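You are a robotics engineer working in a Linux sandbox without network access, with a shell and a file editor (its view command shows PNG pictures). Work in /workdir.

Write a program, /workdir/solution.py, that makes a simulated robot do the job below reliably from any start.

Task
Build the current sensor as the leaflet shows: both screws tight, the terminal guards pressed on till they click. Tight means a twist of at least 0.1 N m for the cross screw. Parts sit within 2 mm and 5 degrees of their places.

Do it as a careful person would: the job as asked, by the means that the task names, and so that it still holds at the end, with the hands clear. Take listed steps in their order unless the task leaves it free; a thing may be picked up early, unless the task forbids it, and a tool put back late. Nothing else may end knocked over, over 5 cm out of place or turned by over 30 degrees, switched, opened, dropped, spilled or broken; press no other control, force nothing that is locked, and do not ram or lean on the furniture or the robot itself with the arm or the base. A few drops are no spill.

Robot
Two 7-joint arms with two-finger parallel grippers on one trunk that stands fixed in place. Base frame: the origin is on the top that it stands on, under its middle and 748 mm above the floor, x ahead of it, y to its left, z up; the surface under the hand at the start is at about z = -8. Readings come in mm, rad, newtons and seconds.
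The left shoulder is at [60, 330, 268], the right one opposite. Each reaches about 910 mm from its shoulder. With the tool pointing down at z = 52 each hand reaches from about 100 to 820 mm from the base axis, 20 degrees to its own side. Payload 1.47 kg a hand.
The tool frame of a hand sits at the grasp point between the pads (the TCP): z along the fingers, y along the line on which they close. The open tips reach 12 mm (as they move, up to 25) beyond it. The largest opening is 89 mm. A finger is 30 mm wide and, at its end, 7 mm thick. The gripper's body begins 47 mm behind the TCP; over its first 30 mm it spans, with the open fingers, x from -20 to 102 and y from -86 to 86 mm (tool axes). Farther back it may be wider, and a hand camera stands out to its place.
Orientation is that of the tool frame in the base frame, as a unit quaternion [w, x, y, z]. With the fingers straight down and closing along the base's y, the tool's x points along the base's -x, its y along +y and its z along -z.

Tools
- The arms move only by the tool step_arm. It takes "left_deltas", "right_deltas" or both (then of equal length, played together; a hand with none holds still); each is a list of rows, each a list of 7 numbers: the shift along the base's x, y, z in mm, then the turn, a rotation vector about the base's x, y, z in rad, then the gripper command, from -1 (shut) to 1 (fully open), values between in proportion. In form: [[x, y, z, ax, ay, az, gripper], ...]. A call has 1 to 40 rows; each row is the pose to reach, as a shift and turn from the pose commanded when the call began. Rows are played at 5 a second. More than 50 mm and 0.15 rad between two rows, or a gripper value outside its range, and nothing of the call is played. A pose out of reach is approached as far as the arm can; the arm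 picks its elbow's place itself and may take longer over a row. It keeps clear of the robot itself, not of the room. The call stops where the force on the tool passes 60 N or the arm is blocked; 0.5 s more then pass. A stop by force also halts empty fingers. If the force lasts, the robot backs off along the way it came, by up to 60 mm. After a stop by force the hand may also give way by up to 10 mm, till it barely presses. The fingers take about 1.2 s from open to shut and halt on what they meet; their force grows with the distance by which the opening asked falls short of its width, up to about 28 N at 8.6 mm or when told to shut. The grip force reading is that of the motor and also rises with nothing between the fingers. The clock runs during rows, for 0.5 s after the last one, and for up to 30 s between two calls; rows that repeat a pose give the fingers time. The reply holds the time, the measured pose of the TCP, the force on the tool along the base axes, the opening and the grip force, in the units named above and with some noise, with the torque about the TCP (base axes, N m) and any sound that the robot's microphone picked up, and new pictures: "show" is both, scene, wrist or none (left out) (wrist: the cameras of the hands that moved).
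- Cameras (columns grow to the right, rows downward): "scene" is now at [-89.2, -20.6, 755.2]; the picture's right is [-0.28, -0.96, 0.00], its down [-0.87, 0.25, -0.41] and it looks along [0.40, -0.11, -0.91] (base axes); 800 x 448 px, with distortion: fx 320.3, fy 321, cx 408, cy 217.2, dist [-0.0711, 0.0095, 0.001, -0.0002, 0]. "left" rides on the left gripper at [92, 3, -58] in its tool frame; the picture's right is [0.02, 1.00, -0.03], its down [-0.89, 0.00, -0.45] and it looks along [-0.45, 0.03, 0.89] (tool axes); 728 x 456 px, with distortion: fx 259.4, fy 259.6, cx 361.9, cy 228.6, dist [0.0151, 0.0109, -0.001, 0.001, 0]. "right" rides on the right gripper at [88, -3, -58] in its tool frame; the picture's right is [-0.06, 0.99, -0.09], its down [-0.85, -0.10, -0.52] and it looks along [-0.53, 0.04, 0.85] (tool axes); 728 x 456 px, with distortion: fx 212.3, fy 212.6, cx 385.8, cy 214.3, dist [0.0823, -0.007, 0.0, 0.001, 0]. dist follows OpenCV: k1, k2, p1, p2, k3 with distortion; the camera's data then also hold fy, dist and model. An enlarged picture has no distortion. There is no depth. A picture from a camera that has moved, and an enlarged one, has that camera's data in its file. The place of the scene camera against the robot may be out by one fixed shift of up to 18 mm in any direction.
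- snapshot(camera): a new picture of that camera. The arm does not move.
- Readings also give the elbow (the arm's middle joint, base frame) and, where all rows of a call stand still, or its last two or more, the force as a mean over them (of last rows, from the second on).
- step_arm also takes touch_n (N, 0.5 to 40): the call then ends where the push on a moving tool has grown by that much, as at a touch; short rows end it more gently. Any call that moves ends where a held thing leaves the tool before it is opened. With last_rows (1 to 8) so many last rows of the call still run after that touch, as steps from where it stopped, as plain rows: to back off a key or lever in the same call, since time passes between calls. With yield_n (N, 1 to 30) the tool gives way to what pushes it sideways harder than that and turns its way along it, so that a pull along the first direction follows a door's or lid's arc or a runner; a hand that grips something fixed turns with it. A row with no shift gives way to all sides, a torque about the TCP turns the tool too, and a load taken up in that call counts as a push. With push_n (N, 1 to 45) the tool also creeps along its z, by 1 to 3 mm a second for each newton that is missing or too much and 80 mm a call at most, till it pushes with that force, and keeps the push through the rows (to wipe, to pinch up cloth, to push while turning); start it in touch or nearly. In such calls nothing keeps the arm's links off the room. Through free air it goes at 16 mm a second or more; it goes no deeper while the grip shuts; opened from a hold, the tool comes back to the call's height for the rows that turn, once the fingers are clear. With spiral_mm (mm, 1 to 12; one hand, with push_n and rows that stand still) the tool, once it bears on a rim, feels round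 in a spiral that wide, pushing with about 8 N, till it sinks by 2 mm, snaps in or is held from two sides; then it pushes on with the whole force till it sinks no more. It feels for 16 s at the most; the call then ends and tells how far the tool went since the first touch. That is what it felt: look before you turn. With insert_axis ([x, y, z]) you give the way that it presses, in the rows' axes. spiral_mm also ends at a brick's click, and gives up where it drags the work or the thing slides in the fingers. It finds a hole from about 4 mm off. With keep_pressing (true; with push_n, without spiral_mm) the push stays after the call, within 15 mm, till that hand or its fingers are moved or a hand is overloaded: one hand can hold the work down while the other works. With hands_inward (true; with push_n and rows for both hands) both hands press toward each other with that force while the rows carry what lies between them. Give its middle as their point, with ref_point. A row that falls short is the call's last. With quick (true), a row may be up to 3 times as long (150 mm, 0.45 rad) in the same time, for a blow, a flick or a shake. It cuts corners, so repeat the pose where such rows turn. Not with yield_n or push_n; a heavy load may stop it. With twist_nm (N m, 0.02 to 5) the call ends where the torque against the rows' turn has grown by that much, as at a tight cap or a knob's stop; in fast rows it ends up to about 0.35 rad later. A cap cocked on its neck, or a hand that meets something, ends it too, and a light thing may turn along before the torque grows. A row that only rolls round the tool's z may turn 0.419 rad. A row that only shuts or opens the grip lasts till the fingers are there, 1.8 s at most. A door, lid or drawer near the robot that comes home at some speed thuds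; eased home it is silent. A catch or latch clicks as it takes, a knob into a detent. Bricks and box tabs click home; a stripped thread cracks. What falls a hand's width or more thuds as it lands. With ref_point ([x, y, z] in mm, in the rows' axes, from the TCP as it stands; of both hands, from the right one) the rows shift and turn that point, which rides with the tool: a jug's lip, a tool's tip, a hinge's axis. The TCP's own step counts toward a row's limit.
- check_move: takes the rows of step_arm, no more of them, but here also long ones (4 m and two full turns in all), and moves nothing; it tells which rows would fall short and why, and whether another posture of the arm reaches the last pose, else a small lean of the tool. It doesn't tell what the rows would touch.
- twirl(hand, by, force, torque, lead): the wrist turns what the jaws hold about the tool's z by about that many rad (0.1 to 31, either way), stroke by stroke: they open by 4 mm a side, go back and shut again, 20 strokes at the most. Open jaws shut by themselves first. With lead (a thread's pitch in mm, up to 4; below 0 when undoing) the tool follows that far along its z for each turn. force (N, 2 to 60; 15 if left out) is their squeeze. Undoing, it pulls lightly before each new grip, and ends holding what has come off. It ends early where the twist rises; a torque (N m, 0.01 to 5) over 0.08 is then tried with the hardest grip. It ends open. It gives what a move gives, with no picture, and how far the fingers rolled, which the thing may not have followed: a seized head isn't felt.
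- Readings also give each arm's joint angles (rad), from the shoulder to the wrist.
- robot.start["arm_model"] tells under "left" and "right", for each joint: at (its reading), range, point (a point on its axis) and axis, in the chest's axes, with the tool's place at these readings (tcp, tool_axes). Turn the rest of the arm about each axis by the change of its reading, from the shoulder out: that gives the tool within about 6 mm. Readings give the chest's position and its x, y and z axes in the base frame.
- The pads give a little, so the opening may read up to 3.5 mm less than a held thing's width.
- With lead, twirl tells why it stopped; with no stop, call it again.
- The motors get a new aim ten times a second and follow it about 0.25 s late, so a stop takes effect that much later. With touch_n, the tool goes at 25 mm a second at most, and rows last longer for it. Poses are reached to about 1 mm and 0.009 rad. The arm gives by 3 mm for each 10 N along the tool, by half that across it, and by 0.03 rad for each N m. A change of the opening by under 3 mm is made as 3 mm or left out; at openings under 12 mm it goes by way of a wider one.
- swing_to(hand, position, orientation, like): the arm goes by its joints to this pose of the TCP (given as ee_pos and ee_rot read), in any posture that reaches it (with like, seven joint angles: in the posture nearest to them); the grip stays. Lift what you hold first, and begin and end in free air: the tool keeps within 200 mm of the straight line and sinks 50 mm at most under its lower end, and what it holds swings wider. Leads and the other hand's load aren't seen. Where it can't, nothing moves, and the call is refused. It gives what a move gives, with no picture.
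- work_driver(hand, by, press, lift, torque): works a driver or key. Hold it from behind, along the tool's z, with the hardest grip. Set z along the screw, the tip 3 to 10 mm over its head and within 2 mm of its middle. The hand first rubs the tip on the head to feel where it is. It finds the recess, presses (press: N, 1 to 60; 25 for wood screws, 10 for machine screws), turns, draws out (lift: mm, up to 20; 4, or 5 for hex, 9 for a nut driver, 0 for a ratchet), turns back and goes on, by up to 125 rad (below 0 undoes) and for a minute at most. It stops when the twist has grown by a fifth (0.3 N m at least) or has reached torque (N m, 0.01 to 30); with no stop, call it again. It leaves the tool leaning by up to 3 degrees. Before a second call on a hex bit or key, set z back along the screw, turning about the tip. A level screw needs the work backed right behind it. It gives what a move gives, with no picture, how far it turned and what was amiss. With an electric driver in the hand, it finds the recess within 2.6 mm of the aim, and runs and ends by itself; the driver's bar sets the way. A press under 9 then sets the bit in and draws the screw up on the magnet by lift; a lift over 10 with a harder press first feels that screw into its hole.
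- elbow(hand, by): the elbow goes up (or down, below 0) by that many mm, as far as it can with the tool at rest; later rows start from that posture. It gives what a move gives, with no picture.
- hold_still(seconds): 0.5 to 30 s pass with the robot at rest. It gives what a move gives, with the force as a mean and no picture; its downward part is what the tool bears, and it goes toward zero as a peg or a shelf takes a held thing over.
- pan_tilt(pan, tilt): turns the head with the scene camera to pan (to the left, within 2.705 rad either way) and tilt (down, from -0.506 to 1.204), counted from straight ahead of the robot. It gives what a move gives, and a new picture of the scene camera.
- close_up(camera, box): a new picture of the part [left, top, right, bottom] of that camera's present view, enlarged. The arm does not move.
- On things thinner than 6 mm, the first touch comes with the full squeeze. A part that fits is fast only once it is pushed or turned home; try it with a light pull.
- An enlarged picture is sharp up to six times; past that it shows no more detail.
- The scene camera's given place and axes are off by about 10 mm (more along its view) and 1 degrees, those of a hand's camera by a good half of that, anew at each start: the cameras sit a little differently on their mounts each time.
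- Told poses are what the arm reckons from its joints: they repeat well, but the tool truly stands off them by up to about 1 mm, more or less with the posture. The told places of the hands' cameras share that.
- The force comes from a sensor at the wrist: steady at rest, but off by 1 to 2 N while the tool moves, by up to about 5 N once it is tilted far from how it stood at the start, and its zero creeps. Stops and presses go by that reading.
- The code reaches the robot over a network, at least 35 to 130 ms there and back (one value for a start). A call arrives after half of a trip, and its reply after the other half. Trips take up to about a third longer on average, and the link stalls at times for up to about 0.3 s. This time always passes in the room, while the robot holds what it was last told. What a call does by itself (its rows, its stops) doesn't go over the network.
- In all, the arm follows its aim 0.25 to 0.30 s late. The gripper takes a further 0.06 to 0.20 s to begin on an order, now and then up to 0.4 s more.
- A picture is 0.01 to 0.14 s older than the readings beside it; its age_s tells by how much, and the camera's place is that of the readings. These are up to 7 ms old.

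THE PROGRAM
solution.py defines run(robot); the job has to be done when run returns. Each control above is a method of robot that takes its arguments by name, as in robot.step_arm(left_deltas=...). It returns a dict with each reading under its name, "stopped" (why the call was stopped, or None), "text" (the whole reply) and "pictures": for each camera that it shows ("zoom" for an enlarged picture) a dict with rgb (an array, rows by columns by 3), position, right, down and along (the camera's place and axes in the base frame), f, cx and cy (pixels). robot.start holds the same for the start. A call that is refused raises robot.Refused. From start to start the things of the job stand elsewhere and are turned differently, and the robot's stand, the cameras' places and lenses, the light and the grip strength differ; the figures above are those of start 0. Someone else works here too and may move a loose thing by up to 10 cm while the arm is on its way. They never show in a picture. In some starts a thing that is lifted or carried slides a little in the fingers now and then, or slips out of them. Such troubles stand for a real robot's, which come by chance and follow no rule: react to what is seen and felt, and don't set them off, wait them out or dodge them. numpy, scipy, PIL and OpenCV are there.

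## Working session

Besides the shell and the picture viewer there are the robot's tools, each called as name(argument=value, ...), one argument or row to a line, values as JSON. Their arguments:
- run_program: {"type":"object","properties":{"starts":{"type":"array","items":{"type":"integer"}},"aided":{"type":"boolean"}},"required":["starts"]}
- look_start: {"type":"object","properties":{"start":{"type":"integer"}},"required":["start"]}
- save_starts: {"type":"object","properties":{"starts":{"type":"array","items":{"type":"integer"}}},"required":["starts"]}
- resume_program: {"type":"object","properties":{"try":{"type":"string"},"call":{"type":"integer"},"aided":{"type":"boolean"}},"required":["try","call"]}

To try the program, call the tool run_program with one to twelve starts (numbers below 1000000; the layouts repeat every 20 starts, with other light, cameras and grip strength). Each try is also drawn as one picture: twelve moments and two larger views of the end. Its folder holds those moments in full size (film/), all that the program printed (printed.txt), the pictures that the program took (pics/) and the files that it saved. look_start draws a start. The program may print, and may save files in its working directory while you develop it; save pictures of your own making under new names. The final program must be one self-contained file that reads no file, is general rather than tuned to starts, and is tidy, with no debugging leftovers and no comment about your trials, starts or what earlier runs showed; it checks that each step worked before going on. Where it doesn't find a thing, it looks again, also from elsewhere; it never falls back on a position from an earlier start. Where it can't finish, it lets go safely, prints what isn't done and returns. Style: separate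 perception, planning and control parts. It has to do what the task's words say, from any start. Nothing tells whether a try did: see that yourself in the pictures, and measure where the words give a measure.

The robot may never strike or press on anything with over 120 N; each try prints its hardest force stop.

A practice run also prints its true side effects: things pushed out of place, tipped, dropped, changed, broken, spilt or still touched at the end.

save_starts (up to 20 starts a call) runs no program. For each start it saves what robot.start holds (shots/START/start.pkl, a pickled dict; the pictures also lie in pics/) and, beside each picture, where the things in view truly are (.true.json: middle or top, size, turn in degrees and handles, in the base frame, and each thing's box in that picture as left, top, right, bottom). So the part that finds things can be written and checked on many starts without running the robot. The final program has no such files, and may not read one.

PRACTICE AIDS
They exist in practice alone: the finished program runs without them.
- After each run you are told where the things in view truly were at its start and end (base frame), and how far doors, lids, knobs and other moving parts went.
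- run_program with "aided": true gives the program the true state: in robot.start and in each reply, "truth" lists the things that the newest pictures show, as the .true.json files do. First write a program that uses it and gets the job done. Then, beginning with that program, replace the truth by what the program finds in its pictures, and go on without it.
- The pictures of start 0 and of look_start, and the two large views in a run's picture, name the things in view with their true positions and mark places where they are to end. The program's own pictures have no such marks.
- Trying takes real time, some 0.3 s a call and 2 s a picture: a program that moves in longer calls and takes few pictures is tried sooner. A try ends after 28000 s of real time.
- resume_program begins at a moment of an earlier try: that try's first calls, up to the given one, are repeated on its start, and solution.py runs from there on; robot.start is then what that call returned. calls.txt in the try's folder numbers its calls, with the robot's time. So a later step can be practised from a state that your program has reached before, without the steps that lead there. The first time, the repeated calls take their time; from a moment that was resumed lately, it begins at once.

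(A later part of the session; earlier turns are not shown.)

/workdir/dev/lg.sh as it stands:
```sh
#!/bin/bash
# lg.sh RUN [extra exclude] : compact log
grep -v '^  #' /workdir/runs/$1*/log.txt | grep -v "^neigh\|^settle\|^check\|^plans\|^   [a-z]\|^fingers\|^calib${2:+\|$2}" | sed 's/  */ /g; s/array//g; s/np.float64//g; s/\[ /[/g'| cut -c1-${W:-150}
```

```bash
cd /workdir && cat src/50_control.py src/64_handle.py
```

```text
# ----------------------------------------------------------------------------------------------
# Control: arms and cameras
# ----------------------------------------------------------------------------------------------

class Trouble(Exception):
    """A step did not work."""


class Unreachable(Trouble):
    """The arm found no way to a pose."""


class Lost(Trouble):
    """A thing is not where it was thought to be."""

    def __init__(self, thing, how):
        super().__init__(f"the {thing.kind.name} {how}")
        self.thing = thing


class Rig:
    """The robot with its newest readings."""

    def __init__(self, robot, world):
        self.robot, self.reading = robot, robot.start
        self.random = np.random.default_rng(0)
        self.heard = ""
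        self.arms = [Arm(self, side, world) for side in ("left", "right")]
        self.scene = Camera(self, "scene", robot.start["pictures"]["scene"])

    def call(self, control, **arguments):
        try:
            reply = getattr(self.robot, control)(**arguments)
        except self.robot.Refused as refusal:
            raise Unreachable(f"{control} was refused: {refusal}") from refusal
        if "left_ee_pos" in reply:
            self.reading = reply
        self.heard += str(reply.get("heard", ""))
        return reply

    @property
    def planners(self):
        return {arm: arm.lone_planner for arm in self.arms}

    def turn_head(self, pan, tilt_down):
        self.scene.told = told_pose(self.call("pan_tilt", pan=pan, tilt=tilt_down)["pictures"]["scene"])


def told_pose(data):
    axes = Rotation.from_matrix(np.column_stack([data["right"], data["down"], data["along"]]))
    return pose(data["position"], axes.as_matrix())


class Camera:
    """A camera, fixed or on an arm, and the error of its told pose."""

    def __init__(self, rig, name, data, arm=None):
        self.rig, self.name, self.arm = rig, name, arm
        self.lens = Picture(data, np.eye(4), name)
        self.told = inverse(self.carrier) @ told_pose(data)
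        self.error = np.eye(4)

    @property
    def carrier(self):
        return self.arm.pose if self.arm else np.eye(4)

    @property
    def mount(self):
        return self.told @ self.error

    def picture(self, data):
        picture = Picture(data, told_pose(data) @ self.error, self.name)
        picture.screens = [(hand_shape(round(self.arm.gap)), self.arm.pose)] if self.arm else []
        picture.balls = np.vstack([arm.body[:9 if arm is self.arm else None] for arm in self.rig.arms])
        return picture

    def whole(self):
        return self.picture(self.rig.call("snapshot", camera=self.name)["pictures"][self.name])

    def part(self, middle, zoom):
        """An enlarged picture round a pixel of the whole view."""
        half = self.lens.size / 2 / np.clip(zoom, 1, 6)
        middle = np.clip(middle, half, self.lens.size - half)
        box = np.round([*(middle - half), *(middle + half)]).astype(int).tolist()
        return self.picture(self.rig.call("close_up", camera=self.name, box=box)["pictures"]["zoom"])

    def close_up(self, points, margin=0.0):
        """An enlarged picture of these points and of so many mm round them."""
        local = apply(inverse(self.carrier @ self.mount), np.atleast_2d(points))
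        pixels = self.lens.pixels(local[:, None] + margin * np.array([EX, -EX, EY, -EY])).reshape(-1, 2)
        pixels = np.clip(pixels, 0, self.lens.size)
        low, high = pixels.min(0), pixels.max(0)
        return self.part((low + high) / 2, (self.lens.size / (high - low + 1)).min())

    def mosaic(self, points, zoom):
        """One large picture of the area that these points cover, pieced together from enlarged ones."""
        pixels = self.lens.pixels(apply(inverse(self.carrier @ self.mount), points))
        pixels = pixels[self.lens.contains(pixels)]
        tile, low, high = self.lens.size / zoom, pixels.min(0), pixels.max(0)
        counts = np.ceil((high - low + 1) / (0.85 * tile))
        cell = (high - low + 1) / counts
        tiles = [self.part(low + (index + 0.5) * cell, zoom) for index in np.unique((pixels - low) // cell, axis=0)]
        return pieced(tiles, self.whole())


class Arm:
    """One arm with its gripper, its camera and what it holds."""

    def __init__(self, rig, side, world):
        self.rig, self.side, self.world = rig, side, world
        self.camera = Camera(rig, side, rig.reading["pictures"][side], self)
        self._planner = Planner(Chain(rig.reading, side), world)
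        self.opening = FULL_GAP
        self.load = self.load_pose = self.hold = None

    def read(self, name):
        return np.array(self.rig.reading[f"{self.side}_{name}"], float)

    @property
    def pose(self):
        return pose(self.read("ee_pos"), Rotation.from_quat(self.read("ee_rot"), scalar_first=True).as_matrix())

    @property
    def joints(self):
        return self.read("joint angles")

    @property
    def gap(self):
        return float(self.read("finger_gap"))

    @property
    def other(self):
        return next(arm for arm in self.rig.arms if arm is not self)

    @property
    def body(self):
        """The arm and its load as balls."""
        balls = self._planner.body(self.joints)
        if self.load:
            centres = apply(self.pose @ self.load_pose, np.linspace(*self.load.shape.bounds, 6))
            balls = np.vstack([balls, np.column_stack([centres, np.full(6, 30)])])
        return balls

    @property
    def planner(self):
        """The arm's planner, brought up to date with the opening, the load and the other arm."""
        planner = self._planner
        planner.hand, planner.skip = hand_points(round(self.gap)), (self.load,)
        if self.load:
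            box = np.transpose(self.load.shape.bounds)
            planner.hand = np.vstack([planner.hand, apply(self.load_pose, surface_points(box, 15))])
        planner.other = self.other.body
        return planner

    @property
    def lone_planner(self):
        """The arm's planner for when the other arm is parked."""
        planner, other = self.planner, self.other._planner
        planner.other = other.body(other.home_posture) + (0, 0, 0, 15)
        return planner

    def rows(self, poses, start):
        """The rows for these poses, in the whole steps in which the arm moves."""
        rows, spin = [], np.zeros(3)
        for T in poses:
            shift, short = difference(start, T)
            shift, short = shift.round(), short * (np.abs(short) > 0.0055)
            spin = min((short + k * 2 * np.pi * unit(short) for k in (0, -1, 1)), key=lambda v, last=spin: norm(v - last))
            rows.append([*shift.tolist(), *spin.tolist(), float(np.clip(2 * self.opening / FULL_GAP - 1, -1, 1))])
        return {f"{self.side}_deltas": rows}

    def play(self, poses, **options):
        """Moves through the poses, one row each; tells why it stopped early, or None."""
        start = self.pose
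        for k in range(0, len(poses), 40):
            chunk = poses[k:k + 40]
            stopped = self.rig.call("step_arm", **self.rows(chunk, start), **options)["stopped"]
            if self.load and self.gap < 1.5:
                thing, self.load = self.load, None
                raise Lost(thing, "has slipped out of the fingers")
            if stopped:
                return stopped
            start = chunk[-1]
        return None

    def move(self, target, step=30.0, **options):
        return self.play(blend(self.pose, target, step), **options)

    def shift(self, shift, step=30.0, **options):
        return self.move(shifted(self.pose, shift), step, **options)

    def rest(self, rows=2):
        self.play([self.pose] * rows)

    def grip(self, opening):
        if opening != self.opening:
            self.opening = opening
            self.rest()

    def release(self, spare):
        """Lets go of the load, with the fingers that much wider."""
        thing, self.load = self.load, None
        thing.pose = self.pose @ self.load_pose
        self.grip(max(self.hold.width + spare, 13))

    def reaches(self, poses):
        """Whether the robot itself finds all these poses in reach."""
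        thinned = poses[::-1][::len(poses) // 40 + 1][::-1]
        return "fall short" not in self.rig.call("check_move", **self.rows(thinned, self.pose))["text"]

    def travel(self, target, onward=()):
        """Goes through free air to the target, in a posture that also reaches the onward poses."""
        planner = self.planner
        ahead = [T for a, b in zip([target, *onward], onward) for T in blend(a, b, 40, 0.25)]
        postures, strains = planner.postures([target, *ahead])
        for way in planner.routes(self.pose, target):
            path = planner.follow(self.joints, way + ahead)
            if path is None or planner.strain(path[len(way) - 1:]).max() > min(strains, default=np.inf) + 1.5:
                continue
            if self.reaches(way + ahead):
                return self.pass_through(way)
        for posture in postures[np.argsort(strains + 0.2 * np.abs(postures - self.joints).sum(1))][:3]:
            try:
                self.swing_above(target, posture)
            except Unreachable:
                continue
            way = blend(self.pose, target)
            if self.reaches(way + ahead):
                return self.pass_through(way)
        planner.setbacks.append([target, *onward][-1])
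        raise Unreachable(f"the {self.side} arm finds no way to {target[:3, 3].round()}")

    def pass_through(self, way):
        stopped = self.play(way)
        shift, spin = difference(self.pose, way[-1])
        if stopped or norm(shift) > 6 or norm(spin) > 0.05:
            raise Unreachable(f"the {self.side} arm did not get through: {stopped}")

    def airy(self, T, posture):
        """The way up from a pose to where the hand has room to swing, and the posture there."""
        planner, way = self.planner, [T]
        while planner.hand_room(way[-1])[0] < 70 and len(way) < 8:
            path = planner.follow(posture, [shifted(way[-1], 25 * EZ)])
            if path is None or np.diff(planner.hand_room([way[-1], shifted(way[-1], 25 * EZ)]))[0] < -1:
                break
            way, posture = way + [shifted(way[-1], 25 * EZ)], path[0]
        return way, posture

    def swing_above(self, target, posture):
        """Changes the posture by the joints and ends above the target."""
        way, _ = self.airy(self.pose, self.joints)
        if len(way) > 1:
            self.pass_through(way[1:])
        stations = self.planner.swings(self.joints, self.airy(target, posture)[1], self.rig.random)
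        if stations is None:
            raise Unreachable(f"the {self.side} arm has no room to change its posture")
        for q in stations:
            T = self._planner.chain.forward(q)[0][0]
            quaternion = Rotation.from_matrix(T[:3, :3]).as_quat(scalar_first=True)
            reply = self.rig.call("swing_to", hand=self.side, position=T[:3, 3].tolist(),
                                  orientation=quaternion.tolist(), like=q.tolist())
            if reply["stopped"]:
                raise Trouble(f"the {self.side} arm was stopped: {reply['stopped']}")

    def park(self):
        """Takes the arm up and aside, out of the other's way and out of the scene camera's view."""
        home = self._planner.home
        if norm(self.pose[:3, 3] - home[:3, 3]) > 10:
            try:
                self.swing_above(home, self._planner.home_posture)
            except Unreachable:
                self.travel(home)

    def view(self, point, yaw, slant, distance):
        """The tool pose from which the camera looks at the point: from the side yaw, slant off the vertical."""
        mount = self.camera.mount
        T = tool_down((0, 0, 0), yaw, np.arctan2(-mount[0, 2], mount[2, 2]) - slant)
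        return shifted(T, point + distance * rot(EZ * yaw) @ rot(EY * slant) @ EZ - T[:3, :3] @ mount[:3, 3])
# ----------------------------------------------------------------------------------------------
# The job: finding, taking and laying down
# ----------------------------------------------------------------------------------------------

def survey(rig, world):
    """Finds the loose things with the scene camera; those that it can't see stay as they were."""
    for arm in sorted(rig.arms, key=lambda a: -a.pose[2, 3]):
        arm.park()
    grid = np.array(box_corners(np.arange(-60, 700, 20), np.arange(-640, 641, 20), [0]))
    view = PlanView(rig.scene.mosaic(grid, 4.5), (-80, -660), (700, 660), world.table + 7, 2.0)
    keep([view.picture], 'survey')  # DEV
    world.backdrop = find_backdrop(view, world)
    found = recognise(view, world, [kind for kind in KINDS if len(world.fitted(kind)) < kind.count])
    world.things = [t for t in world.things if t.kind is None or t.seat is not None or not in_sight(view.picture, t.centre)]
    world.take_note(found)
    world.surveyed = True
    log('survey', *[f'\n   {t.kind.name} {t.trust:.2f} {t.centre.round()} {np.degrees(tilt(t.pose)):.0f}' for t in world.things[2:] if t.seat is None])  # DEV


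def search(rig, world, kind):
    """Looks for a thing with the hands' cameras, from one place after the other."""
    for (x, y), arm in itertools.product(((150, 480), (120, 120), (450, 450), (420, 130)), rig.arms):
        middle = np.array([x, y * arm.planner.side, world.table])
        try:
            arm.other.park()
            arm.grip(FULL_GAP)
            arm.travel(arm.view(middle, 0.0, 0.4 if x < 300 else 0.0, 360))
        except Unreachable:
            continue
        arm.rest(1)
        grid = middle + box_corners(*[np.arange(-180, 181, 20)] * 2, [0])
        view = PlanView(arm.camera.mosaic(grid, 4.0), middle[:2] - 200, middle[:2] + 200, world.table + 7, 2.0)
        keep([view.picture], 'search')  # DEV
        view.blank(*[t for t in world.things if t.trust > SURE])
        found = recognise(view, world, [kind])
        log('search', middle, [(t.centre.round(), round(t.trust, 2)) for t in found])  # DEV
        world.take_note([t for t in found if t.trust > 0.45])
        if world.loose(kind):
            return


def locate(rig, world, kind):
    """The loose things of a kind; if none is known, they are looked for."""
    if not world.surveyed:
        survey(rig, world)
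    if not world.loose(kind):
        search(rig, world, kind)
    if not world.loose(kind):
        world.surveyed, world.empty_spots = False, []
        raise Trouble(f"no {kind.name} is to be seen")
    return world.loose(kind)


def look_closely(arm, thing, world):
    """Measures a resting thing and its neighbours with the hand's camera."""
    arm.rest(1)
    near = arm.camera.close_up(apply(thing.pose, thing.shape.box), 18)
    keep([near], 'look')  # DEV
    neighbours = world.near(thing.centre, thing.radius + 45, [thing, world.fixture, world.base, *world.fitted()])
    wide = arm.camera.close_up(apply(thing.pose, thing.shape.box), 55) if neighbours else None
    for other in neighbours:
        if share_in_view(wide, other) > 0.4:
            fit = find_again(wide, other, world, 7)
            log('neighbour', other.kind.name, fit.support, difference(other.pose, fit.pose)[0])  # DEV
            other.pose = fit.pose if fit.support > 0.45 else other.pose
    if world.on_fixture(thing.centre):
        fit = find_askew(near, thing, world)
    else:
        spot = pose(apply(thing.pose, pattern_middle(thing.kind, thing.shape)), rot(heading(thing.pose) * EZ))
        seen = examine([near], thing.kind, world, spot, [t for t in world.things if t is not thing], 13)
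        fit = settle_on_table([near], seen, world, thing)
    log('look', thing.kind.name, round(fit.support, 2), fit.pose[:3, 3], difference(thing.pose, fit.pose)[0], round(np.degrees(tilt(fit.pose))))  # DEV
    KEPT[-1].update(fit=fit.pose, kind=thing.kind.name)  # DEV
    if fit.support < 0.45:
        world.empty_spots.append((thing.kind, thing.centre))
        raise Lost(thing, "is not where it seemed to be")
    thing.pose, thing.trust = fit.pose, fit.support
    return near


def creep(arm, target, heights, direction=EZ, touch=5.0):
    """Nears the target in stages, making up for the arm's lag at each; tells whether it met something."""
    return any(arm.move(shifted(target, height * direction), touch_n=touch) for height in heights)


def take(plan, world, planning):
    """Picks a thing up; gives the plan as it stands after a close look, or None if there is none then."""
    arm, thing = plan.arm, plan.thing
    arm.other.park()
    arm.grip(plan.opening)
    arm.travel(backed(plan.tool, min(standoff(world, plan.tool, plan.opening, thing), 50 + thing.radius)), [plan.tool])
    pictures = [look_closely(arm, thing, world)]
    plan = None if burdens(world, thing) else planning({arm: arm.planner}, world, thing)
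    if plan is None:
        return None
    arm.grip(plan.opening)
    arm.travel(backed(plan.tool, 35), [plan.tool])
    arm.rest(1)
    pictures.append(arm.camera.close_up(apply(thing.pose, thing.shape.box), 6))
    check = fit_pose(pictures[1:], *thing.screen, (1, 1, 1, 0.01, 0.01, 0.02), 1.5, screens_round(world, thing))
    keep(pictures[1:], 'near', fit=check.pose, kind=thing.kind.name)  # DEV
    log('check', round(check.support, 2), difference(thing.pose, check.pose)[0])  # DEV
    if check.support < 0.4:
        raise Lost(thing, "has been moved")
    thing.pose = settle_on_table(pictures, thing, world, thing).pose
    grasp(plan)
    arm.move(backed(arm.pose, 30), 10)
    return plan


def grasp(plan):
    """Brings the open fingers round the thing and shuts them."""
    arm, thing = plan.arm, plan.thing
    creep(arm, plan.tool, (16, 6, 2, 0), -plan.tool[:3, 2])
    log('at grasp', difference(arm.pose, plan.tool)[0])  # DEV
    if norm(difference(arm.pose, plan.tool)[0]) < 2.5:
        arm.grip(0)
    if not -3.5 < arm.gap - plan.hold.width < 2.5:
        arm.planner.setbacks.append(plan.tool)
        arm.grip(plan.opening)
        arm.move(backed(arm.pose, 40))
        raise Lost(thing, "did not come between the fingers")
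    arm.load, arm.hold, arm.load_pose = thing, plan.hold, squeezed(inverse(arm.pose) @ thing.pose, plan.hold)


def squeezed(T, hold):
    """The pose in the tool frame that a thing takes when the pads have centred it and turned it square."""
    grip = T @ hold.tool
    square = rot(np.cross(grip[:3, 1], EY)) @ grip[:3, :3]
    return pose(grip[:3, 3] * (1, 0, 1), square) @ inverse(hold.tool)


def measure_load(arm):
    """Finds how the load sits between the fingers now; gives the share of its edges that the picture confirms."""
    arm.rest(1)
    thing = arm.load
    thing.pose = arm.pose @ arm.load_pose
    picture = arm.camera.close_up(apply(thing.pose, thing.shape.box), 8)
    fit = find_in_hand(picture, thing, arm.pose)
    keep([picture], 'held', tool=arm.pose, prior=thing.pose, fit=fit.pose, kind=thing.kind.name)  # DEV
    log('held', round(fit.support, 2), difference(arm.load_pose, inverse(arm.pose) @ fit.pose)[0], (1e3 * difference(arm.load_pose, inverse(arm.pose) @ fit.pose)[1]).round(), 'at', (inverse(arm.pose) @ fit.pose)[:3, 3])  # DEV
    thing.pose, arm.load_pose = fit.pose, inverse(arm.pose) @ fit.pose
    return fit.support


def lay_down(arm, world, place=None):
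    """Lays the load on the table, at the given pose or on a free patch."""
    arm.other.park()
    arm.load.pose = arm.pose @ arm.load_pose
    place = plan_laying_down(arm.planner, world, arm.load, arm.hold) if place is None else place
    if place is None:
        raise Unreachable(f"there is no place for the {arm.load.kind.name}")
    tool = place @ arm.hold.tool
    arm.travel(shifted(tool, 30 * EZ), [tool])
    creep(arm, tool, (8, -4), touch=3.0)
    log('laid down', arm.load.kind.name, place[:3, 3], difference(arm.pose, tool)[0])  # DEV
    arm.release(10)
    arm.move(backed(arm.pose, 45), 15)


def make_way(rig, world, things):
    """Lays one of the things, or a part that lies on or next to it, on a free patch of the table."""
    movable = [t for stage in STAGES for t in world.loose(stage.kind)]
    on_top = [t for thing in things for t in burdens(world, thing)]
    nearby = [t for thing in things for t in sorted(world.near(thing.centre, thing.radius + 15, things),
                                                    key=lambda t, thing=thing: norm(t.centre - thing.centre) - t.radius)]
    for thing in on_top + things + nearby:
        plan = plan_taking(rig.planners, world, thing) if thing in movable and not burdens(world, thing) else None
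        log('make way', thing.kind and thing.kind.name, thing.centre, plan and plan.cost)  # DEV
        if plan:
            if take(plan, world, plan_taking):
                lay_down(plan.arm, world)
            return
    world.empty_spots.append((things[0].kind, things[0].centre))
    raise Lost(things[0], "lies where no hand gets at it")


def fetch(rig, world, kind, planning):
    """Takes a thing of this kind in hand; gives the plan that was followed."""
    for _ in range(8):
        things = locate(rig, world, kind)
        plans = [planning(rig.planners, world, thing) for thing in things if not burdens(world, thing)]
        log('plans', [p and (p.arm.side, round(p.cost, 1), p.thing.centre.round()) for p in plans])  # DEV
        plan = cheapest(p for p in plans if p and p.thing.trust > SURE) or cheapest(plans)
        if plan is None:
            make_way(rig, world, things)
        elif plan := take(plan, world, planning):
            return plan
    raise Trouble(f"no hand gets at a {kind.name}")
```

```bash
cd /workdir && cat src/65_fit.py src/66_drive.py src/68_job.py
```

```text
# ----------------------------------------------------------------------------------------------
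# The job: fitting the parts
# ----------------------------------------------------------------------------------------------

NUDGES = ((0, 0, 0), (0, 0, 0), (0.7, 0, 0), (-0.7, 0, 0), (0, 0.7, 0), (0, -0.7, 0))
THREAD_PITCH, RUN_DOWN = 0.85, 36.0


def measure_base(arm, world):
    picture = arm.camera.close_up(apply(world.base.pose, world.base.shape.box), 6)
    fit = find_base_again(picture, world)
    keep([picture], 'base', tool=arm.pose, prior=world.base.pose, fit=fit.pose)  # DEV
    log('base', round(fit.support, 2), difference(world.base.pose, fit.pose)[0], round(1e3 * difference(world.base.pose, fit.pose)[1][2]))  # DEV
    if fit.support > 0.35:
        world.move_base(pose(fit.pose[:3, 3], rot(heading(fit.pose) * EZ)))


def is_seated(thing, T, seat):
    """Whether a part at pose T is as good as on its seat."""
    gaps = apply(T, thing.shape.box) - apply(seat, thing.shape.box)
    return norm(gaps.mean(0)) < 2.0 and np.abs(gaps).max() < 3.5


def insert(arm, seat, stage, world):
    """Lowers the held part onto its seat; if it is stopped short, lifts it, looks again and tries anew."""
    thing, entry = arm.load, stage.entry * world.scale

    def target(nudge=(0, 0, 0)):
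        return world.base.pose @ shifted(seat, nudge) @ inverse(arm.load_pose)

    def look():
        if measure_load(arm) < 0.35 or norm(rotvec(arm.load_pose @ arm.hold.tool)) > 0.3:
            raise Trouble(f"the {thing.kind.name} has shifted in the fingers")
        measure_base(arm, world)

    top = max(apply(t.pose, t.shape.box)[:, 2].max() for t in [world.base, *world.fitted()])
    clear = top + 6 - apply(world.base.pose @ seat, thing.shape.box)[:, 2].min()
    arm.travel(shifted(target(), (clear + 10) * EZ), [target()])
    look()
    creep(arm, target(), (clear, entry + 6))
    for nudge in NUDGES:
        look()
        met = creep(arm, target(nudge), (entry + 3, entry + 1, entry - 2, -1.5), touch=stage.touch)
        log('crept', met, difference(arm.pose, target())[0])  # DEV
        if arm.pose[2, 3] - target()[2, 3] < 1.5:
            measure_load(arm)
            if abs(arm.pose[2, 3] - target()[2, 3]) < 3 and tilt(thing.pose) * thing.radius < 2.5:
                return
        arm.shift(max(target()[2, 3] + entry + 5 - arm.pose[2, 3], 4) * EZ, 10)
    raise Trouble(f"the {thing.kind.name} does not go in")


def put_in(plan, stage, world):
    """Puts the held part on its seat and lets go."""
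    arm, thing = plan.arm, plan.thing
    insert(arm, plan.seat, stage, world)
    arm.release(3.2 if thing.kind is GUARD else 5)
    thing.seat = plan.seat
    arm.shift(60 * EZ, 12)


def unseat(thing):
    thing.seat = None
    return Trouble(f"the {thing.kind.name} does not sit in its place")


def confirm(arm, thing, world):
    """Makes sure that a part has stayed on its seat."""
    arm.rest(1)
    measure_base(arm, world)
    picture = arm.camera.close_up(apply(thing.pose, thing.shape.box), 8)
    fit = fit_pose([picture], *thing.screen, (0.5, 0.5, 0.5, 0.02, 0.02, 0.02), 1.5, screens_round(world, thing))
    keep([picture], 'seated', prior=thing.pose, fit=fit.pose, kind=thing.kind.name)  # DEV
    log('seated', round(fit.support, 2), *difference(thing.pose, fit.pose))  # DEV
    if fit.support < 0.5 or not is_seated(thing, fit.pose, thing.pose):
        raise unseat(thing)


def come_over(rig, world, tools, opening):
    """Brings the handier arm over one of these tool poses, given in the base's frame; gives the arm and that pose."""
    arm, tool = easiest(rig.planners, [world.base.pose @ T for T in tools])
    within_base = inverse(world.base.pose) @ tool
    arm.other.park()
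    arm.grip(opening)
    arm.travel(shifted(tool, 40 * EZ), [tool])
    arm.rest(1)
    measure_base(arm, world)
    return arm, world.base.pose @ within_base


def run_down(rig, screw, world):
    """Turns a screw that stands in its hole down with the fingers."""
    tips = (*screw.seat[:2, 3], HOOD_TOP * world.scale + 1.5 + THREAD_PITCH * RUN_DOWN / (2 * np.pi))
    arm, tool = come_over(rig, world, [Hold(tool_down(tips, k * np.pi / 4), 20).tool for k in range(8)], 20)
    picture = arm.camera.close_up(screw.centre, 16)
    fit = find_standing_screw(picture, screw, world)
    keep([picture], 'seated', fit=fit.pose, kind='screw')  # DEV
    log('seated', round(fit.support, 2), *difference(screw.pose, fit.pose))  # DEV
    if fit.support < 0.45:
        raise unseat(screw)
    if creep(arm, tool, (10, 4, 0), touch=3.0):
        raise unseat(screw)
    left = RUN_DOWN
    for _ in range(4):
        reply = rig.call("twirl", hand=arm.side, by=min(left, 31), force=15, lead=THREAD_PITCH)
        left -= reply["fingers rolled"]
        if reply["stopped"] or left < 3.5:
            break
    arm.rest()
    arm.shift(40 * EZ, 12)
    screw.seat = pose((*screw.seat[:2, 3], HOOD_TOP * world.scale))
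    arm.rest(1)
    measure_base(arm, world)


def press_home(rig, guard, world):
    """Presses a guard that sits on its studs with the shut fingers, harder and harder, till it clicks."""
    y, top = guard.seat[1, 3], (BAR_TOP + GUARD_HEIGHT) * world.scale
    guard.seat = pose((0, y, BAR_TOP * world.scale), guard.seat[:3, :3])
    for x in (0, -30, 30):
        tools = [Hold(tool_down((x, y + 1.5 * np.sign(y), top), yaw), 0).tool for yaw in (0, np.pi)]
        arm, tool = come_over(rig, world, tools, 0)
        met = creep(arm, tool, (14, 6, -3), touch=3.0)
        height = arm.pose[2, 3] - tool[2, 3]
        log('guard height', met, height)  # DEV
        for force in (14, 24, 34, 45) if met and height < 5 else ():
            if not clicked(rig):
                arm.play([arm.pose] * 12, push_n=force)
        log('guard pressed', rig.heard, arm.pose[2, 3] - tool[2, 3], arm.read('ft_force'))  # DEV
        arm.shift(50 * EZ, 12)
        if clicked(rig):
            return
        if not met or height >= 5:
            break
    raise unseat(guard)


def clicked(rig):
    return "snap" in rig.heard or "click" in rig.heard


def fit_part(rig, world, stage, number):
    """Brings a part to the stage's seat of this number, unless one sits there."""
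    if len(world.fitted(stage.kind)) > number:
        return
    log('=====', stage.kind.name, 'call', SPY[0].n, 'real', round(time.time() - SPY[0].t0)); save_state(rig, world, SPY[0].n)  # DEV
    plan = fetch(rig, world, stage.kind, functools.partial(plan_fitting, seat=stage.seat(number, world.scale)))
    rig.heard = ""
    put_in(plan, stage, world)
    if stage.kind is SCREW:
        run_down(rig, plan.thing, world)
    elif stage.kind is GUARD:
        press_home(rig, plan.thing, world)
    else:
        confirm(plan.arm, plan.thing, world)


def centre_sensor(rig, world):
    """Slides the sensor by its hood back to where the base stood, if the work has moved it in the fixture."""
    width = np.ptp(world.shape(HOOD).bounds[:, 1])
    holds = [Hold(tool_down((0, 0, HOOD_TOP * world.scale - 7), yaw), width) for yaw in (0, np.pi)]
    for _ in range(3):
        arm, tool = come_over(rig, world, [hold.tool for hold in holds], width + 10)
        shift, spin = difference(world.base.pose, world.base_home)
        log('off centre', shift, spin)  # DEV
        if norm(shift[:2]) < 1.0 and norm(spin) < 0.02:
            return
        if not creep(arm, tool, (14, 4, 0)):
            arm.grip(0)
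            arm.move(shifted(world.base_home, -shift[2] * EZ) @ inverse(world.base.pose) @ tool, touch_n=20)
            arm.grip(width + 10)
        arm.shift(40 * EZ, 12)
# ----------------------------------------------------------------------------------------------
# The job: tightening the screws with the screwdriver
# ----------------------------------------------------------------------------------------------

TWIST = 0.25


def holds_from_behind(arm):
    return arm.load is not None and arm.load.kind is DRIVER and abs(arm.hold.tool[2, 2]) > 0.9


def hand_over(giver):
    """Passes the screwdriver to the other hand: from a hold across it to one from behind, or back."""
    taker, driver, scale = giver.other, giver.load, giver.world.scale
    back = holds_from_behind(giver)
    side = (giver if back else taker).planner.side
    hold = nose_holds(scale)[0] if back else rear_hold(scale, side)
    plan = Plan(taker, driver, hold, hold.width + 18, 0)
    taker.park()
    giver.travel(meeting_pose(side) @ giver.hold.tool)
    driver.pose = giver.pose @ giver.load_pose
    taker.grip(plan.opening)
    taker.travel(backed(plan.tool, 100))
    measure_load(giver)
    grasp(plan)
    giver.release(18)
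    giver.move(backed(giver.pose, 100))
    giver.park()


def watching_pose(helper, point, world):
    """An easy pose from which the helper's camera sees the point from the side, askew to the base; and that side."""
    planner = helper.lone_planner
    yaws = heading(world.base.pose) + np.add.outer(np.arange(4) * QUARTER, (0.55, 1.0)).ravel()
    views = [(helper.view(point, yaw, 1.05, 250), yaw) for yaw in yaws if np.sin(yaw) * planner.side > 0.55]
    return min(views, key=lambda view: planner.effort(view[0], 0) + 99 * (planner.hand_room(view[0])[0] < 15))


def measure_tip(arm, screw, world):
    """Finds tip and screw with both hands' cameras; gives the way from the tip to the head, and the head's height."""
    driver, end = arm.load, arm.load.shape.bounds[0, 2] * EZ
    guess, head = apply(arm.pose @ arm.load_pose, end), apply(screw.pose, HEAD_HEIGHT * EZ)
    pictures = [arm.other.camera.close_up([head, guess + 15 * EZ], 20), arm.camera.close_up([head, guess + 50 * EZ], 16)]
    tip = find_tip(pictures, guess, arm.pose, world.scale)
    seen, height = find_screw(pictures, screw, world, tip.pose)
    way = apply(seen.pose, HEAD_HEIGHT * world.scale * EZ) - tip.pose[:3, 3]
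    keep(pictures, 'tip', fit=seen.pose, kind='screw', more=[('tip', tip.pose)])  # DEV
    log('tip', round(tip.support, 2), (inverse(arm.pose) @ tip.pose)[:3, 3], 'screw', round(seen.support, 2), round(height, 1), 'way', way)  # DEV
    if min(tip.support, seen.support) < 0.35:
        raise Trouble("the tip of the screwdriver is not to be seen at the screw")
    was, now = apply(arm.load_pose, end), apply(inverse(arm.pose), tip.pose[:3, 3])
    swivelled_pose = turn(np.cross(unit(was), unit(now))) @ arm.load_pose
    arm.load_pose = shifted(swivelled_pose, now - apply(swivelled_pose, end))
    screw.pose = seen.pose
    return way, height


def drive(arm, screw, world):
    """Turns a screw with the screwdriver till it is tight."""
    helper = arm.other
    view, yaw = watching_pose(helper, screw.pose[:3, 3], world)

    def above(height):
        T = tool_down((0, 0, 0), yaw - helper.planner.side * QUARTER)
        tip = apply(T @ arm.load_pose, arm.load.shape.bounds[0, 2] * EZ)
        return shifted(T, screw.pose[:3, 3] + (HEAD_HEIGHT + height) * EZ - tip)

    helper.park()
    arm.travel(above(35), [above(0)])
    measure_load(arm)
    measure_base(arm, world)
    helper.grip(FULL_GAP)
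    helper.travel(view)
    for _ in range(6):
        creep(arm, above(0), (20, 14), touch=3.0)
        for _ in range(4):
            arm.rest(1)
            way, _ = measure_tip(arm, screw, world)
            if norm(way[:2]) < 0.9 and -8 < way[2] < -3.5:
                break
            arm.move(above(5.5), touch_n=3)
        stopped = arm.rig.call("work_driver", hand=arm.side, by=60, press=10, lift=4, torque=TWIST)["stopped"] or ""
        arm.shift(5 * EZ)
        if "twist" in stopped or "torque" in stopped:
            arm.rest(1)
            way, height = measure_tip(arm, screw, world)
            screw.tight = norm(way[:2]) < 4 and height < 1.3
        arm.shift(25 * EZ, 12)
        if screw.tight:
            return
    raise Trouble("a screw does not get tight")


def fetch_driver(rig, world):
    """Takes the screwdriver by its nose, and keeps in mind where it lay at first."""
    arm = fetch(rig, world, DRIVER, plan_taking).arm
    if world.driver_home is None:
        world.driver_home = arm.load.pose
    return arm


def tighten_screws(rig, world):
    log('===== tighten', 'call', SPY[0].n, 'real', round(time.time() - SPY[0].t0)); save_state(rig, world, SPY[0].n)  # DEV
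    slack = [screw for screw in world.fitted(SCREW) if not screw.tight]
    if slack:
        giver = fetch_driver(rig, world)
        hand_over(giver)
        for screw in slack:
            drive(giver.other, screw, world)


def return_driver(rig, world):
    """Makes sure that the screwdriver lies where it was taken from."""
    shift, spin = difference(locate(rig, world, DRIVER)[0].pose, world.driver_home)
    log('driver off by', shift, spin)  # DEV
    if norm(shift) > 25 or abs(spin[2]) > 0.25:
        lay_down(fetch_driver(rig, world), world, world.driver_home)
# ----------------------------------------------------------------------------------------------
# The job as a whole
# ----------------------------------------------------------------------------------------------

def prepare(rig, world):
    """Finds the fixture and calibrates the cameras on it."""
    rig.turn_head(0.0, 1.15)
    world.fixture.pose = world.base.pose = pose((350, 0, world.table + PLATE_THICKNESS), rot(-QUARTER * EZ))
    for arm in sorted(rig.arms, key=lambda a: -abs(a.pose[1, 3])):
        arm.park()
    T = find_fixture(rig.scene.whole(), world, (100, -550), (700, 550), np.radians(np.arange(-180, 0, 4)), 3)
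    if T is None:
        raise Trouble("the fixture is not to be seen")
    world.fixture.pose = world.base.pose = T
    for arm in rig.arms:
        calibrate_hand(arm, world)
        arm.park()
    calibrate_scene(rig.scene, world)
    world.base_home = world.base.pose


def free_hands(rig, world):
    """Lays down whatever the hands hold."""
    for arm in filter(holds_from_behind, rig.arms):
        hand_over(arm)
    for arm in rig.arms:
        if arm.load:
            lay_down(arm, world, world.driver_home if arm.load.kind is DRIVER else None)


def persist(step, rig, world, tries=7):
    """Does a step with free hands, and does it anew after trouble."""
    for tries_left in reversed(range(tries)):
        try:
            free_hands(rig, world)
            step(rig, world)
            return
        except Trouble as trouble:
            log('TROUBLE', repr(trouble), [f.name for f in traceback.extract_tb(trouble.__traceback__)][1:], 'call', SPY[0].n)  # DEV
            if isinstance(trouble, Lost) and all(arm.load is not trouble.thing for arm in rig.arms):
                world.forget(trouble.thing)
            if not tries_left:
                raise


def clear_hands(rig, _):
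    for arm in rig.arms:
        arm.park()


def steps():
    """The steps of the job in their order, each with its name."""
    yield "finding the base", prepare
    for stage in STAGES:
        for number in range(stage.kind.count):
            yield f"{stage.kind.name} {number + 1}", functools.partial(fit_part, stage=stage, number=number)
        if stage.kind is SCREW:
            yield "tightening the screws", tighten_screws
            yield "putting the screwdriver back", return_driver
    yield "centring the sensor in the fixture", centre_sensor


def run(robot):
    world = World()
    rig = Rig(robot, world)
    work(rig, world, list(steps()))


def work(rig, world, to_do):
    try:
        while to_do:
            persist(to_do[0][1], rig, world)
            del to_do[0]
        print("The current sensor is built.")
    except Trouble as trouble:
        print(f"Gave up because {trouble}. Not done: {', '.join(name for name, _ in to_do)}.")
    try:
        persist(clear_hands, rig, world)
    except Trouble as trouble:
        print(f"The hands are not clear: {trouble}.")
```

run_program(
  starts=[109,114],
)

```text
start 109: the program ran to its end; ended at 407 s after 417 calls; force stops 0; side effects: none; picture: runs/027_start109/film.png
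truly, at the start (base frame, mm): steel core middle [298.0, 234.0, 10.0], turned -73.0 degrees; copper bar middle [309.0, 366.0, 1.0], turned -79.0 degrees; sensing block middle [198.0, 369.0, 6.0], turned 144.0 degrees; steel core middle [428.0, 419.0, 10.0], turned 142.0 degrees; copper bar middle [370.0, 304.0, 13.0], turned -88.0 degrees; sensing block middle [88.0, 122.0, 6.0], turned -179.0 degrees; steel core middle [213.0, -17.0, 10.0], turned 46.0 degrees; copper bar middle [366.0, 263.0, 13.0], turned -79.0 degrees; sensing block middle [9.0, 190.0, 6.0], turned -94.0 degrees; long circuit board middle [209.0, -265.0, 8.0], turned -165.0 degrees; sensor hood middle [469.0, -199.0, 10.0], turned 6.0 degrees; terminal guard middle [172.0, -151.0, 6.0], turned -165.0 degrees; terminal guard middle [141.0, -64.0, 6.0], turned 111.0 degrees; leaflet middle [605.0, 130.0, 136.0], turned -82.0 degrees; cross screwdriver middle [447.0, 68.0, 13.0], turned -58.0 degrees; current sensor base middle [316.0, 65.0, 25.0], turned -86.0 degrees
truly, at the end (base frame, mm): steel core middle [320.0, 23.0, 24.0], turned -86.0 degrees; copper bar middle [317.0, 65.0, 21.0], turned -86.0 degrees; sensing block middle [300.0, 420.0, 6.0], turned 45.0 degrees; steel core middle [314.0, 106.0, 24.0], turned -86.0 degrees; copper bar middle [320.0, 24.0, 21.0], turned -86.0 degrees; sensing block middle [317.0, 65.0, 30.0], turned 94.0 degrees; steel core middle [317.0, 65.0, 24.0], turned 94.0 degrees; copper bar middle [314.0, 107.0, 21.0], turned -86.0 degrees; sensing block middle [9.0, 190.0, 6.0], turned -94.0 degrees; long circuit board middle [209.0, -265.0, 8.0], turned -165.0 degrees; sensor hood middle [469.0, -199.0, 10.0], turned 6.0 degrees; cross screw middle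 [221.0, 173.0, 3.0], turned 99.0 degrees; terminal guard middle [172.0, -151.0, 6.0], turned -165.0 degrees; cross screw middle [183.0, 103.0, 3.0], turned -121.0 degrees; terminal guard middle [141.0, -64.0, 6.0], turned 111.0 degrees; capacitor middle [539.0, 447.0, 22.0], turned -83.0 degrees
Gave up because the left arm finds no way to [340. 420.  57.]. Not done: sensing block 2, sensing block 3, board 1, hood 1, screw 1, screw 2, tightening the screws, putting the screwdriver back, terminal guard 1, terminal guard 2, centring the sensor in the fixture.

start 114: the program ran to its end; ended at 519 s after 595 calls; force stops 0; side effects: cs core1 is still touched; picture: runs/027_start114/film.png
truly, at the start (base frame, mm): steel core middle [196.0, 63.0, 10.0], turned -153.0 degrees; copper bar middle [337.0, 252.0, 1.0], turned -87.0 degrees; sensing block middle [275.0, 93.0, 6.0], turned 100.0 degrees; steel core middle [431.0, 345.0, 10.0], turned -160.0 degrees; copper bar middle [464.0, 203.0, 8.0], turned -83.0 degrees; sensing block middle [155.0, 71.0, 6.0], turned 67.0 degrees; steel core middle [125.0, 177.0, 10.0], turned 64.0 degrees; copper bar middle [333.0, 137.0, 8.0], turned -85.0 degrees; sensing block middle [235.0, 199.0, 6.0], turned 12.0 degrees; long circuit board middle [328.0, -287.0, 16.0], turned -46.0 degrees; sensor hood middle [457.0, -255.0, 10.0], turned -94.0 degrees; cross screw middle [368.0, -383.0, 3.0], turned 118.0 degrees; terminal guard middle [237.0, -260.0, 6.0], turned -71.0 degrees; cross screw middle [249.0, -123.0, 3.0], turned -120.0 degrees; terminal guard middle [138.0, -124.0, 6.0], turned 111.0 degrees; capacitor middle [596.0, 305.0, 22.0], turned -91.0 degrees
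truly, at the end (base frame, mm): steel core middle [344.0, -48.0, 24.0], turned -86.0 degrees; copper bar middle [337.0, 252.0, 1.0], turned -87.0 degrees; sensing block middle [275.0, 93.0, 6.0], turned 100.0 degrees; steel core middle [374.0, 298.0, 39.0], turned -102.0 degrees; copper bar middle [340.0, 360.0, 1.0], turned 135.0 degrees; sensing block middle [155.0, 71.0, 6.0], turned 67.0 degrees; steel core middle [341.0, -6.0, 24.0], turned -86.0 degrees; copper bar middle [333.0, 137.0, 8.0], turned -85.0 degrees; sensing block middle [235.0, 199.0, 6.0], turned 12.0 degrees; long circuit board middle [328.0, -287.0, 16.0], turned -46.0 degrees; sensor hood middle [457.0, -255.0, 10.0], turned -94.0 degrees; cross screw middle [368.0, -383.0, 3.0], turned 118.0 degrees; terminal guard middle [237.0, -260.0, 6.0], turned -71.0 degrees; cross screw middle [249.0, -123.0, 3.0], turned -120.0 degrees; terminal guard middle [138.0, -124.0, 6.0], turned 111.0 degrees; capacitor middle [596.0, 305.0, 22.0], turned -91.0 degrees
Gave up because the left arm finds no way to [400. 295.  54.]. Not done: core 3, bar 1, bar 2, bar 3, sensing block 1, sensing block 2, sensing block 3, board 1, hood 1, screw 1, screw 2, tightening the screws, putting the screwdriver back, terminal guard 1, terminal guard 2, centring the sensor in the fixture.
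The hands are not clear: the left arm finds no way to [382. 302.  54.].
```

```bash
cd /workdir && W=200 dev/lg.sh 027_start109 '^held\|^base\|^crept\|^at grasp\|^seated' | tail -40; echo; W=200 dev/lg.sh 027_start114 '^held\|^base\|^crept\|^at grasp\|^seated' | tail -50
```

```text
===== core call 52 real 57
survey 
look core 0.92 [213.1 -17.07 -1.21] [0.46 0.12 0.1 ] 0
===== core call 106 real 105
look core 0.93 [428.55 419.5 -0.83] [-0.83 -1.56 0.63] 0
===== core call 145 real 139
look core 0.92 [298.78 234.41 -1.39] [-0.26 -0.84 -0.26] 0
===== bar call 184 real 168
look bar 0.98 [308.76 365.71 -1.26] [-0.34 -1.48 -0.34] 0
===== bar call 223 real 203
look bar 0.98 [366.83 262.63 10.97] [-0.94 0.51 1.87] 0
===== bar call 260 real 233
look bar 0.97 [369.93 303.77 10.8 ] [-0.26 -0.69 1.1 ] 0
===== sensing block call 299 real 269
look sensing block 0.9 [89.11 121.91 -1.19] [0.81 -0.47 0.82] 0
===== sensing block call 338 real 301
TROUBLE Unreachable('the right arm finds no way to [7. 191. 93.]') ['fit_part', 'fetch', 'take', 'travel'] call 351
===== sensing block call 351 real 311
look sensing block 0.9 [198.69 368.8 -1.1 ] [0.75 -1.42 0.28] 0
TROUBLE Unreachable('the left arm finds no way to [314. 106. 85.]') ['fit_part', 'put_in', 'insert', 'travel'] call 376
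TROUBLE Unreachable('the left arm finds no way to [340. 420. 57.]') ['free_hands', 'lay_down', 'travel'] call 380
TROUBLE Unreachable('the left arm finds no way to [340. 420. 57.]') ['free_hands', 'lay_down', 'travel'] call 383
TROUBLE Unreachable('the left arm finds no way to [340. 420. 57.]') ['free_hands', 'lay_down', 'travel'] call 386
TROUBLE Unreachable('the left arm finds no way to [340. 420. 57.]') ['free_hands', 'lay_down', 'travel'] call 389
TROUBLE Unreachable('the left arm finds no way to [340. 420. 57.]') ['free_hands', 'lay_down', 'travel'] call 392
TROUBLE Unreachable('the left arm finds no way to [340. 420. 57.]') ['free_hands', 'lay_down', 'travel'] call 395
TROUBLE Unreachable('the left arm finds no way to [340. 420. 57.]') ['free_hands', 'lay_down', 'travel'] call 398
TROUBLE Unreachable('the left arm finds no way to [340. 420. 57.]') ['free_hands', 'lay_down', 'travel'] call 401
TROUBLE Unreachable('the left arm finds no way to [300. 420. 57.]') ['free_hands', 'lay_down', 'travel'] call 404
TROUBLE Unreachable('the left arm finds no way to [300. 420. 57.]') ['free_hands', 'lay_down', 'travel'] call 407
laid down sensing block [300. 420. -1.44] [0. -0.1 -0.95]
END real 360 cpu 43 left ['sensing block 2', 'sensing block 3', 'board 1', 'hood 1', 'screw 1', 'screw 2', 'tightening the screws', 'putting the screwdriver back', 'terminal guard 1', 'terminal guard 

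survey 
look core 0.91 [199.36 139.2 -0.93] [0.73 -0.89 0.04] 0
TROUBLE Lost('the core has slipped out of the fingers') ['fit_part', 'fetch', 'take', 'move', 'play'] call 270
===== core call 270 real 257
survey 
look core 0.92 [198.04 142.63 -0.93] [0.48 -0.87 -0.05] 0
slid? 0.6280687491811486 0.6513636841679102
slid? 0.5871463891207708 0.6051479317390227
===== core call 330 real 311
make way core [458.63 266.13 6.75] 2.1077475397892527
look core 0.85 [457.32 276.47 7.13] [-0.92 -0.97 0.47] 90
TROUBLE Lost('the core has slipped out of the fingers') ['fit_part', 'fetch', 'make_way', 'lay_down', 'travel', 'pass_through', 'play'] call 350
===== core call 350 real 328
survey 
make way core [389.08 299.62 13.38] 4.632052354321848
look core 0.73 [406.7 298.02 -3.27] [6.3 -1.77 -16.68] 3
TROUBLE Lost('the core has been moved') ['fit_part', 'fetch', 'make_way', 'take'] call 387
===== core call 387 real 364
survey 
make way core [389.06 299.6 13.41] 4.63376936883025
look core 0.72 [407.12 297.95 -3.66] [6.74 -1.81 -17.11] 4
TROUBLE Lost('the core has been moved') ['fit_part', 'fetch', 'make_way', 'take'] call 423
===== core call 423 real 396
survey 
make way core [389.08 299.61 13.36] 4.635429342191357
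look core 0.71 [406.82 297.88 -3.57] [6.41 -1.89 -16.97] 4
TROUBLE Lost('the core has been moved') ['fit_part', 'fetch', 'make_way', 'take'] call 459
===== core call 459 real 429
survey 
make way core [389.05 299.59 13.41] 4.6349862153054495
look core 0.73 [407.02 298.02 -3.65] [6.65 -1.73 -17.09] 4
TROUBLE Lost('the core has been moved') ['fit_part', 'fetch', 'make_way', 'take'] call 495
===== core call 495 real 459
survey 
make way core [389.01 299.57 13.48] 4.643500964559025
look core 0.73 [406.91 298.15 -3.66] [6.58 -1.59 -17.18] 3
TROUBLE Lost('the core has been moved') ['fit_part', 'fetch', 'make_way', 'take'] call 531
===== core call 531 real 491
survey 
make way core [388.96 299.55 13.56] 4.64415831630144
look core 0.83 [400.2 298.39 13.85] [-0.09 -1.32 0.25] 90
TROUBLE Unreachable('the left arm finds no way to [400. 295. 54.]') ['fit_part', 'fetch', 'make_way', 'lay_down', 'travel'] call 574
TROUBLE Unreachable('the left arm finds no way to [400. 345. 54.]') ['free_hands', 'lay_down', 'travel'] call 577
TROUBLE Unreachable('the left arm finds no way to [382. 338. 54.]') ['free_hands', 'lay_down', 'travel'] call 580
TROUBLE Unreachable('the left arm finds no way to [382. 302. 54.]') ['free_hands', 'lay_down', 'travel'] call 583
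TROUBLE Unreachable('the left arm finds no way to [400. 295. 54.]') ['free_hands', 'lay_down', 'travel'] call 586
TROUBLE Unreachable('the left arm finds no way to [400. 345. 54.]') ['free_hands', 'lay_down', 'travel'] call 589
TROUBLE Unreachable('the left arm finds no way to [382. 338. 54.]') ['free_hands', 'lay_down', 'travel'] call 592
TROUBLE Unreachable('the left arm finds no way to [382. 302. 54.]') ['free_hands', 'lay_down', 'travel'] call 595
END real 538 cpu 143 left ['core 3', 'bar 1', 'bar 2', 'bar 3', 'sensing block 1', 'sensing block 2', 'sensing block 3', 'board 1', 'hood 1', 'screw 1', 'screw 2', 'tightening the screws', 'putting th
```

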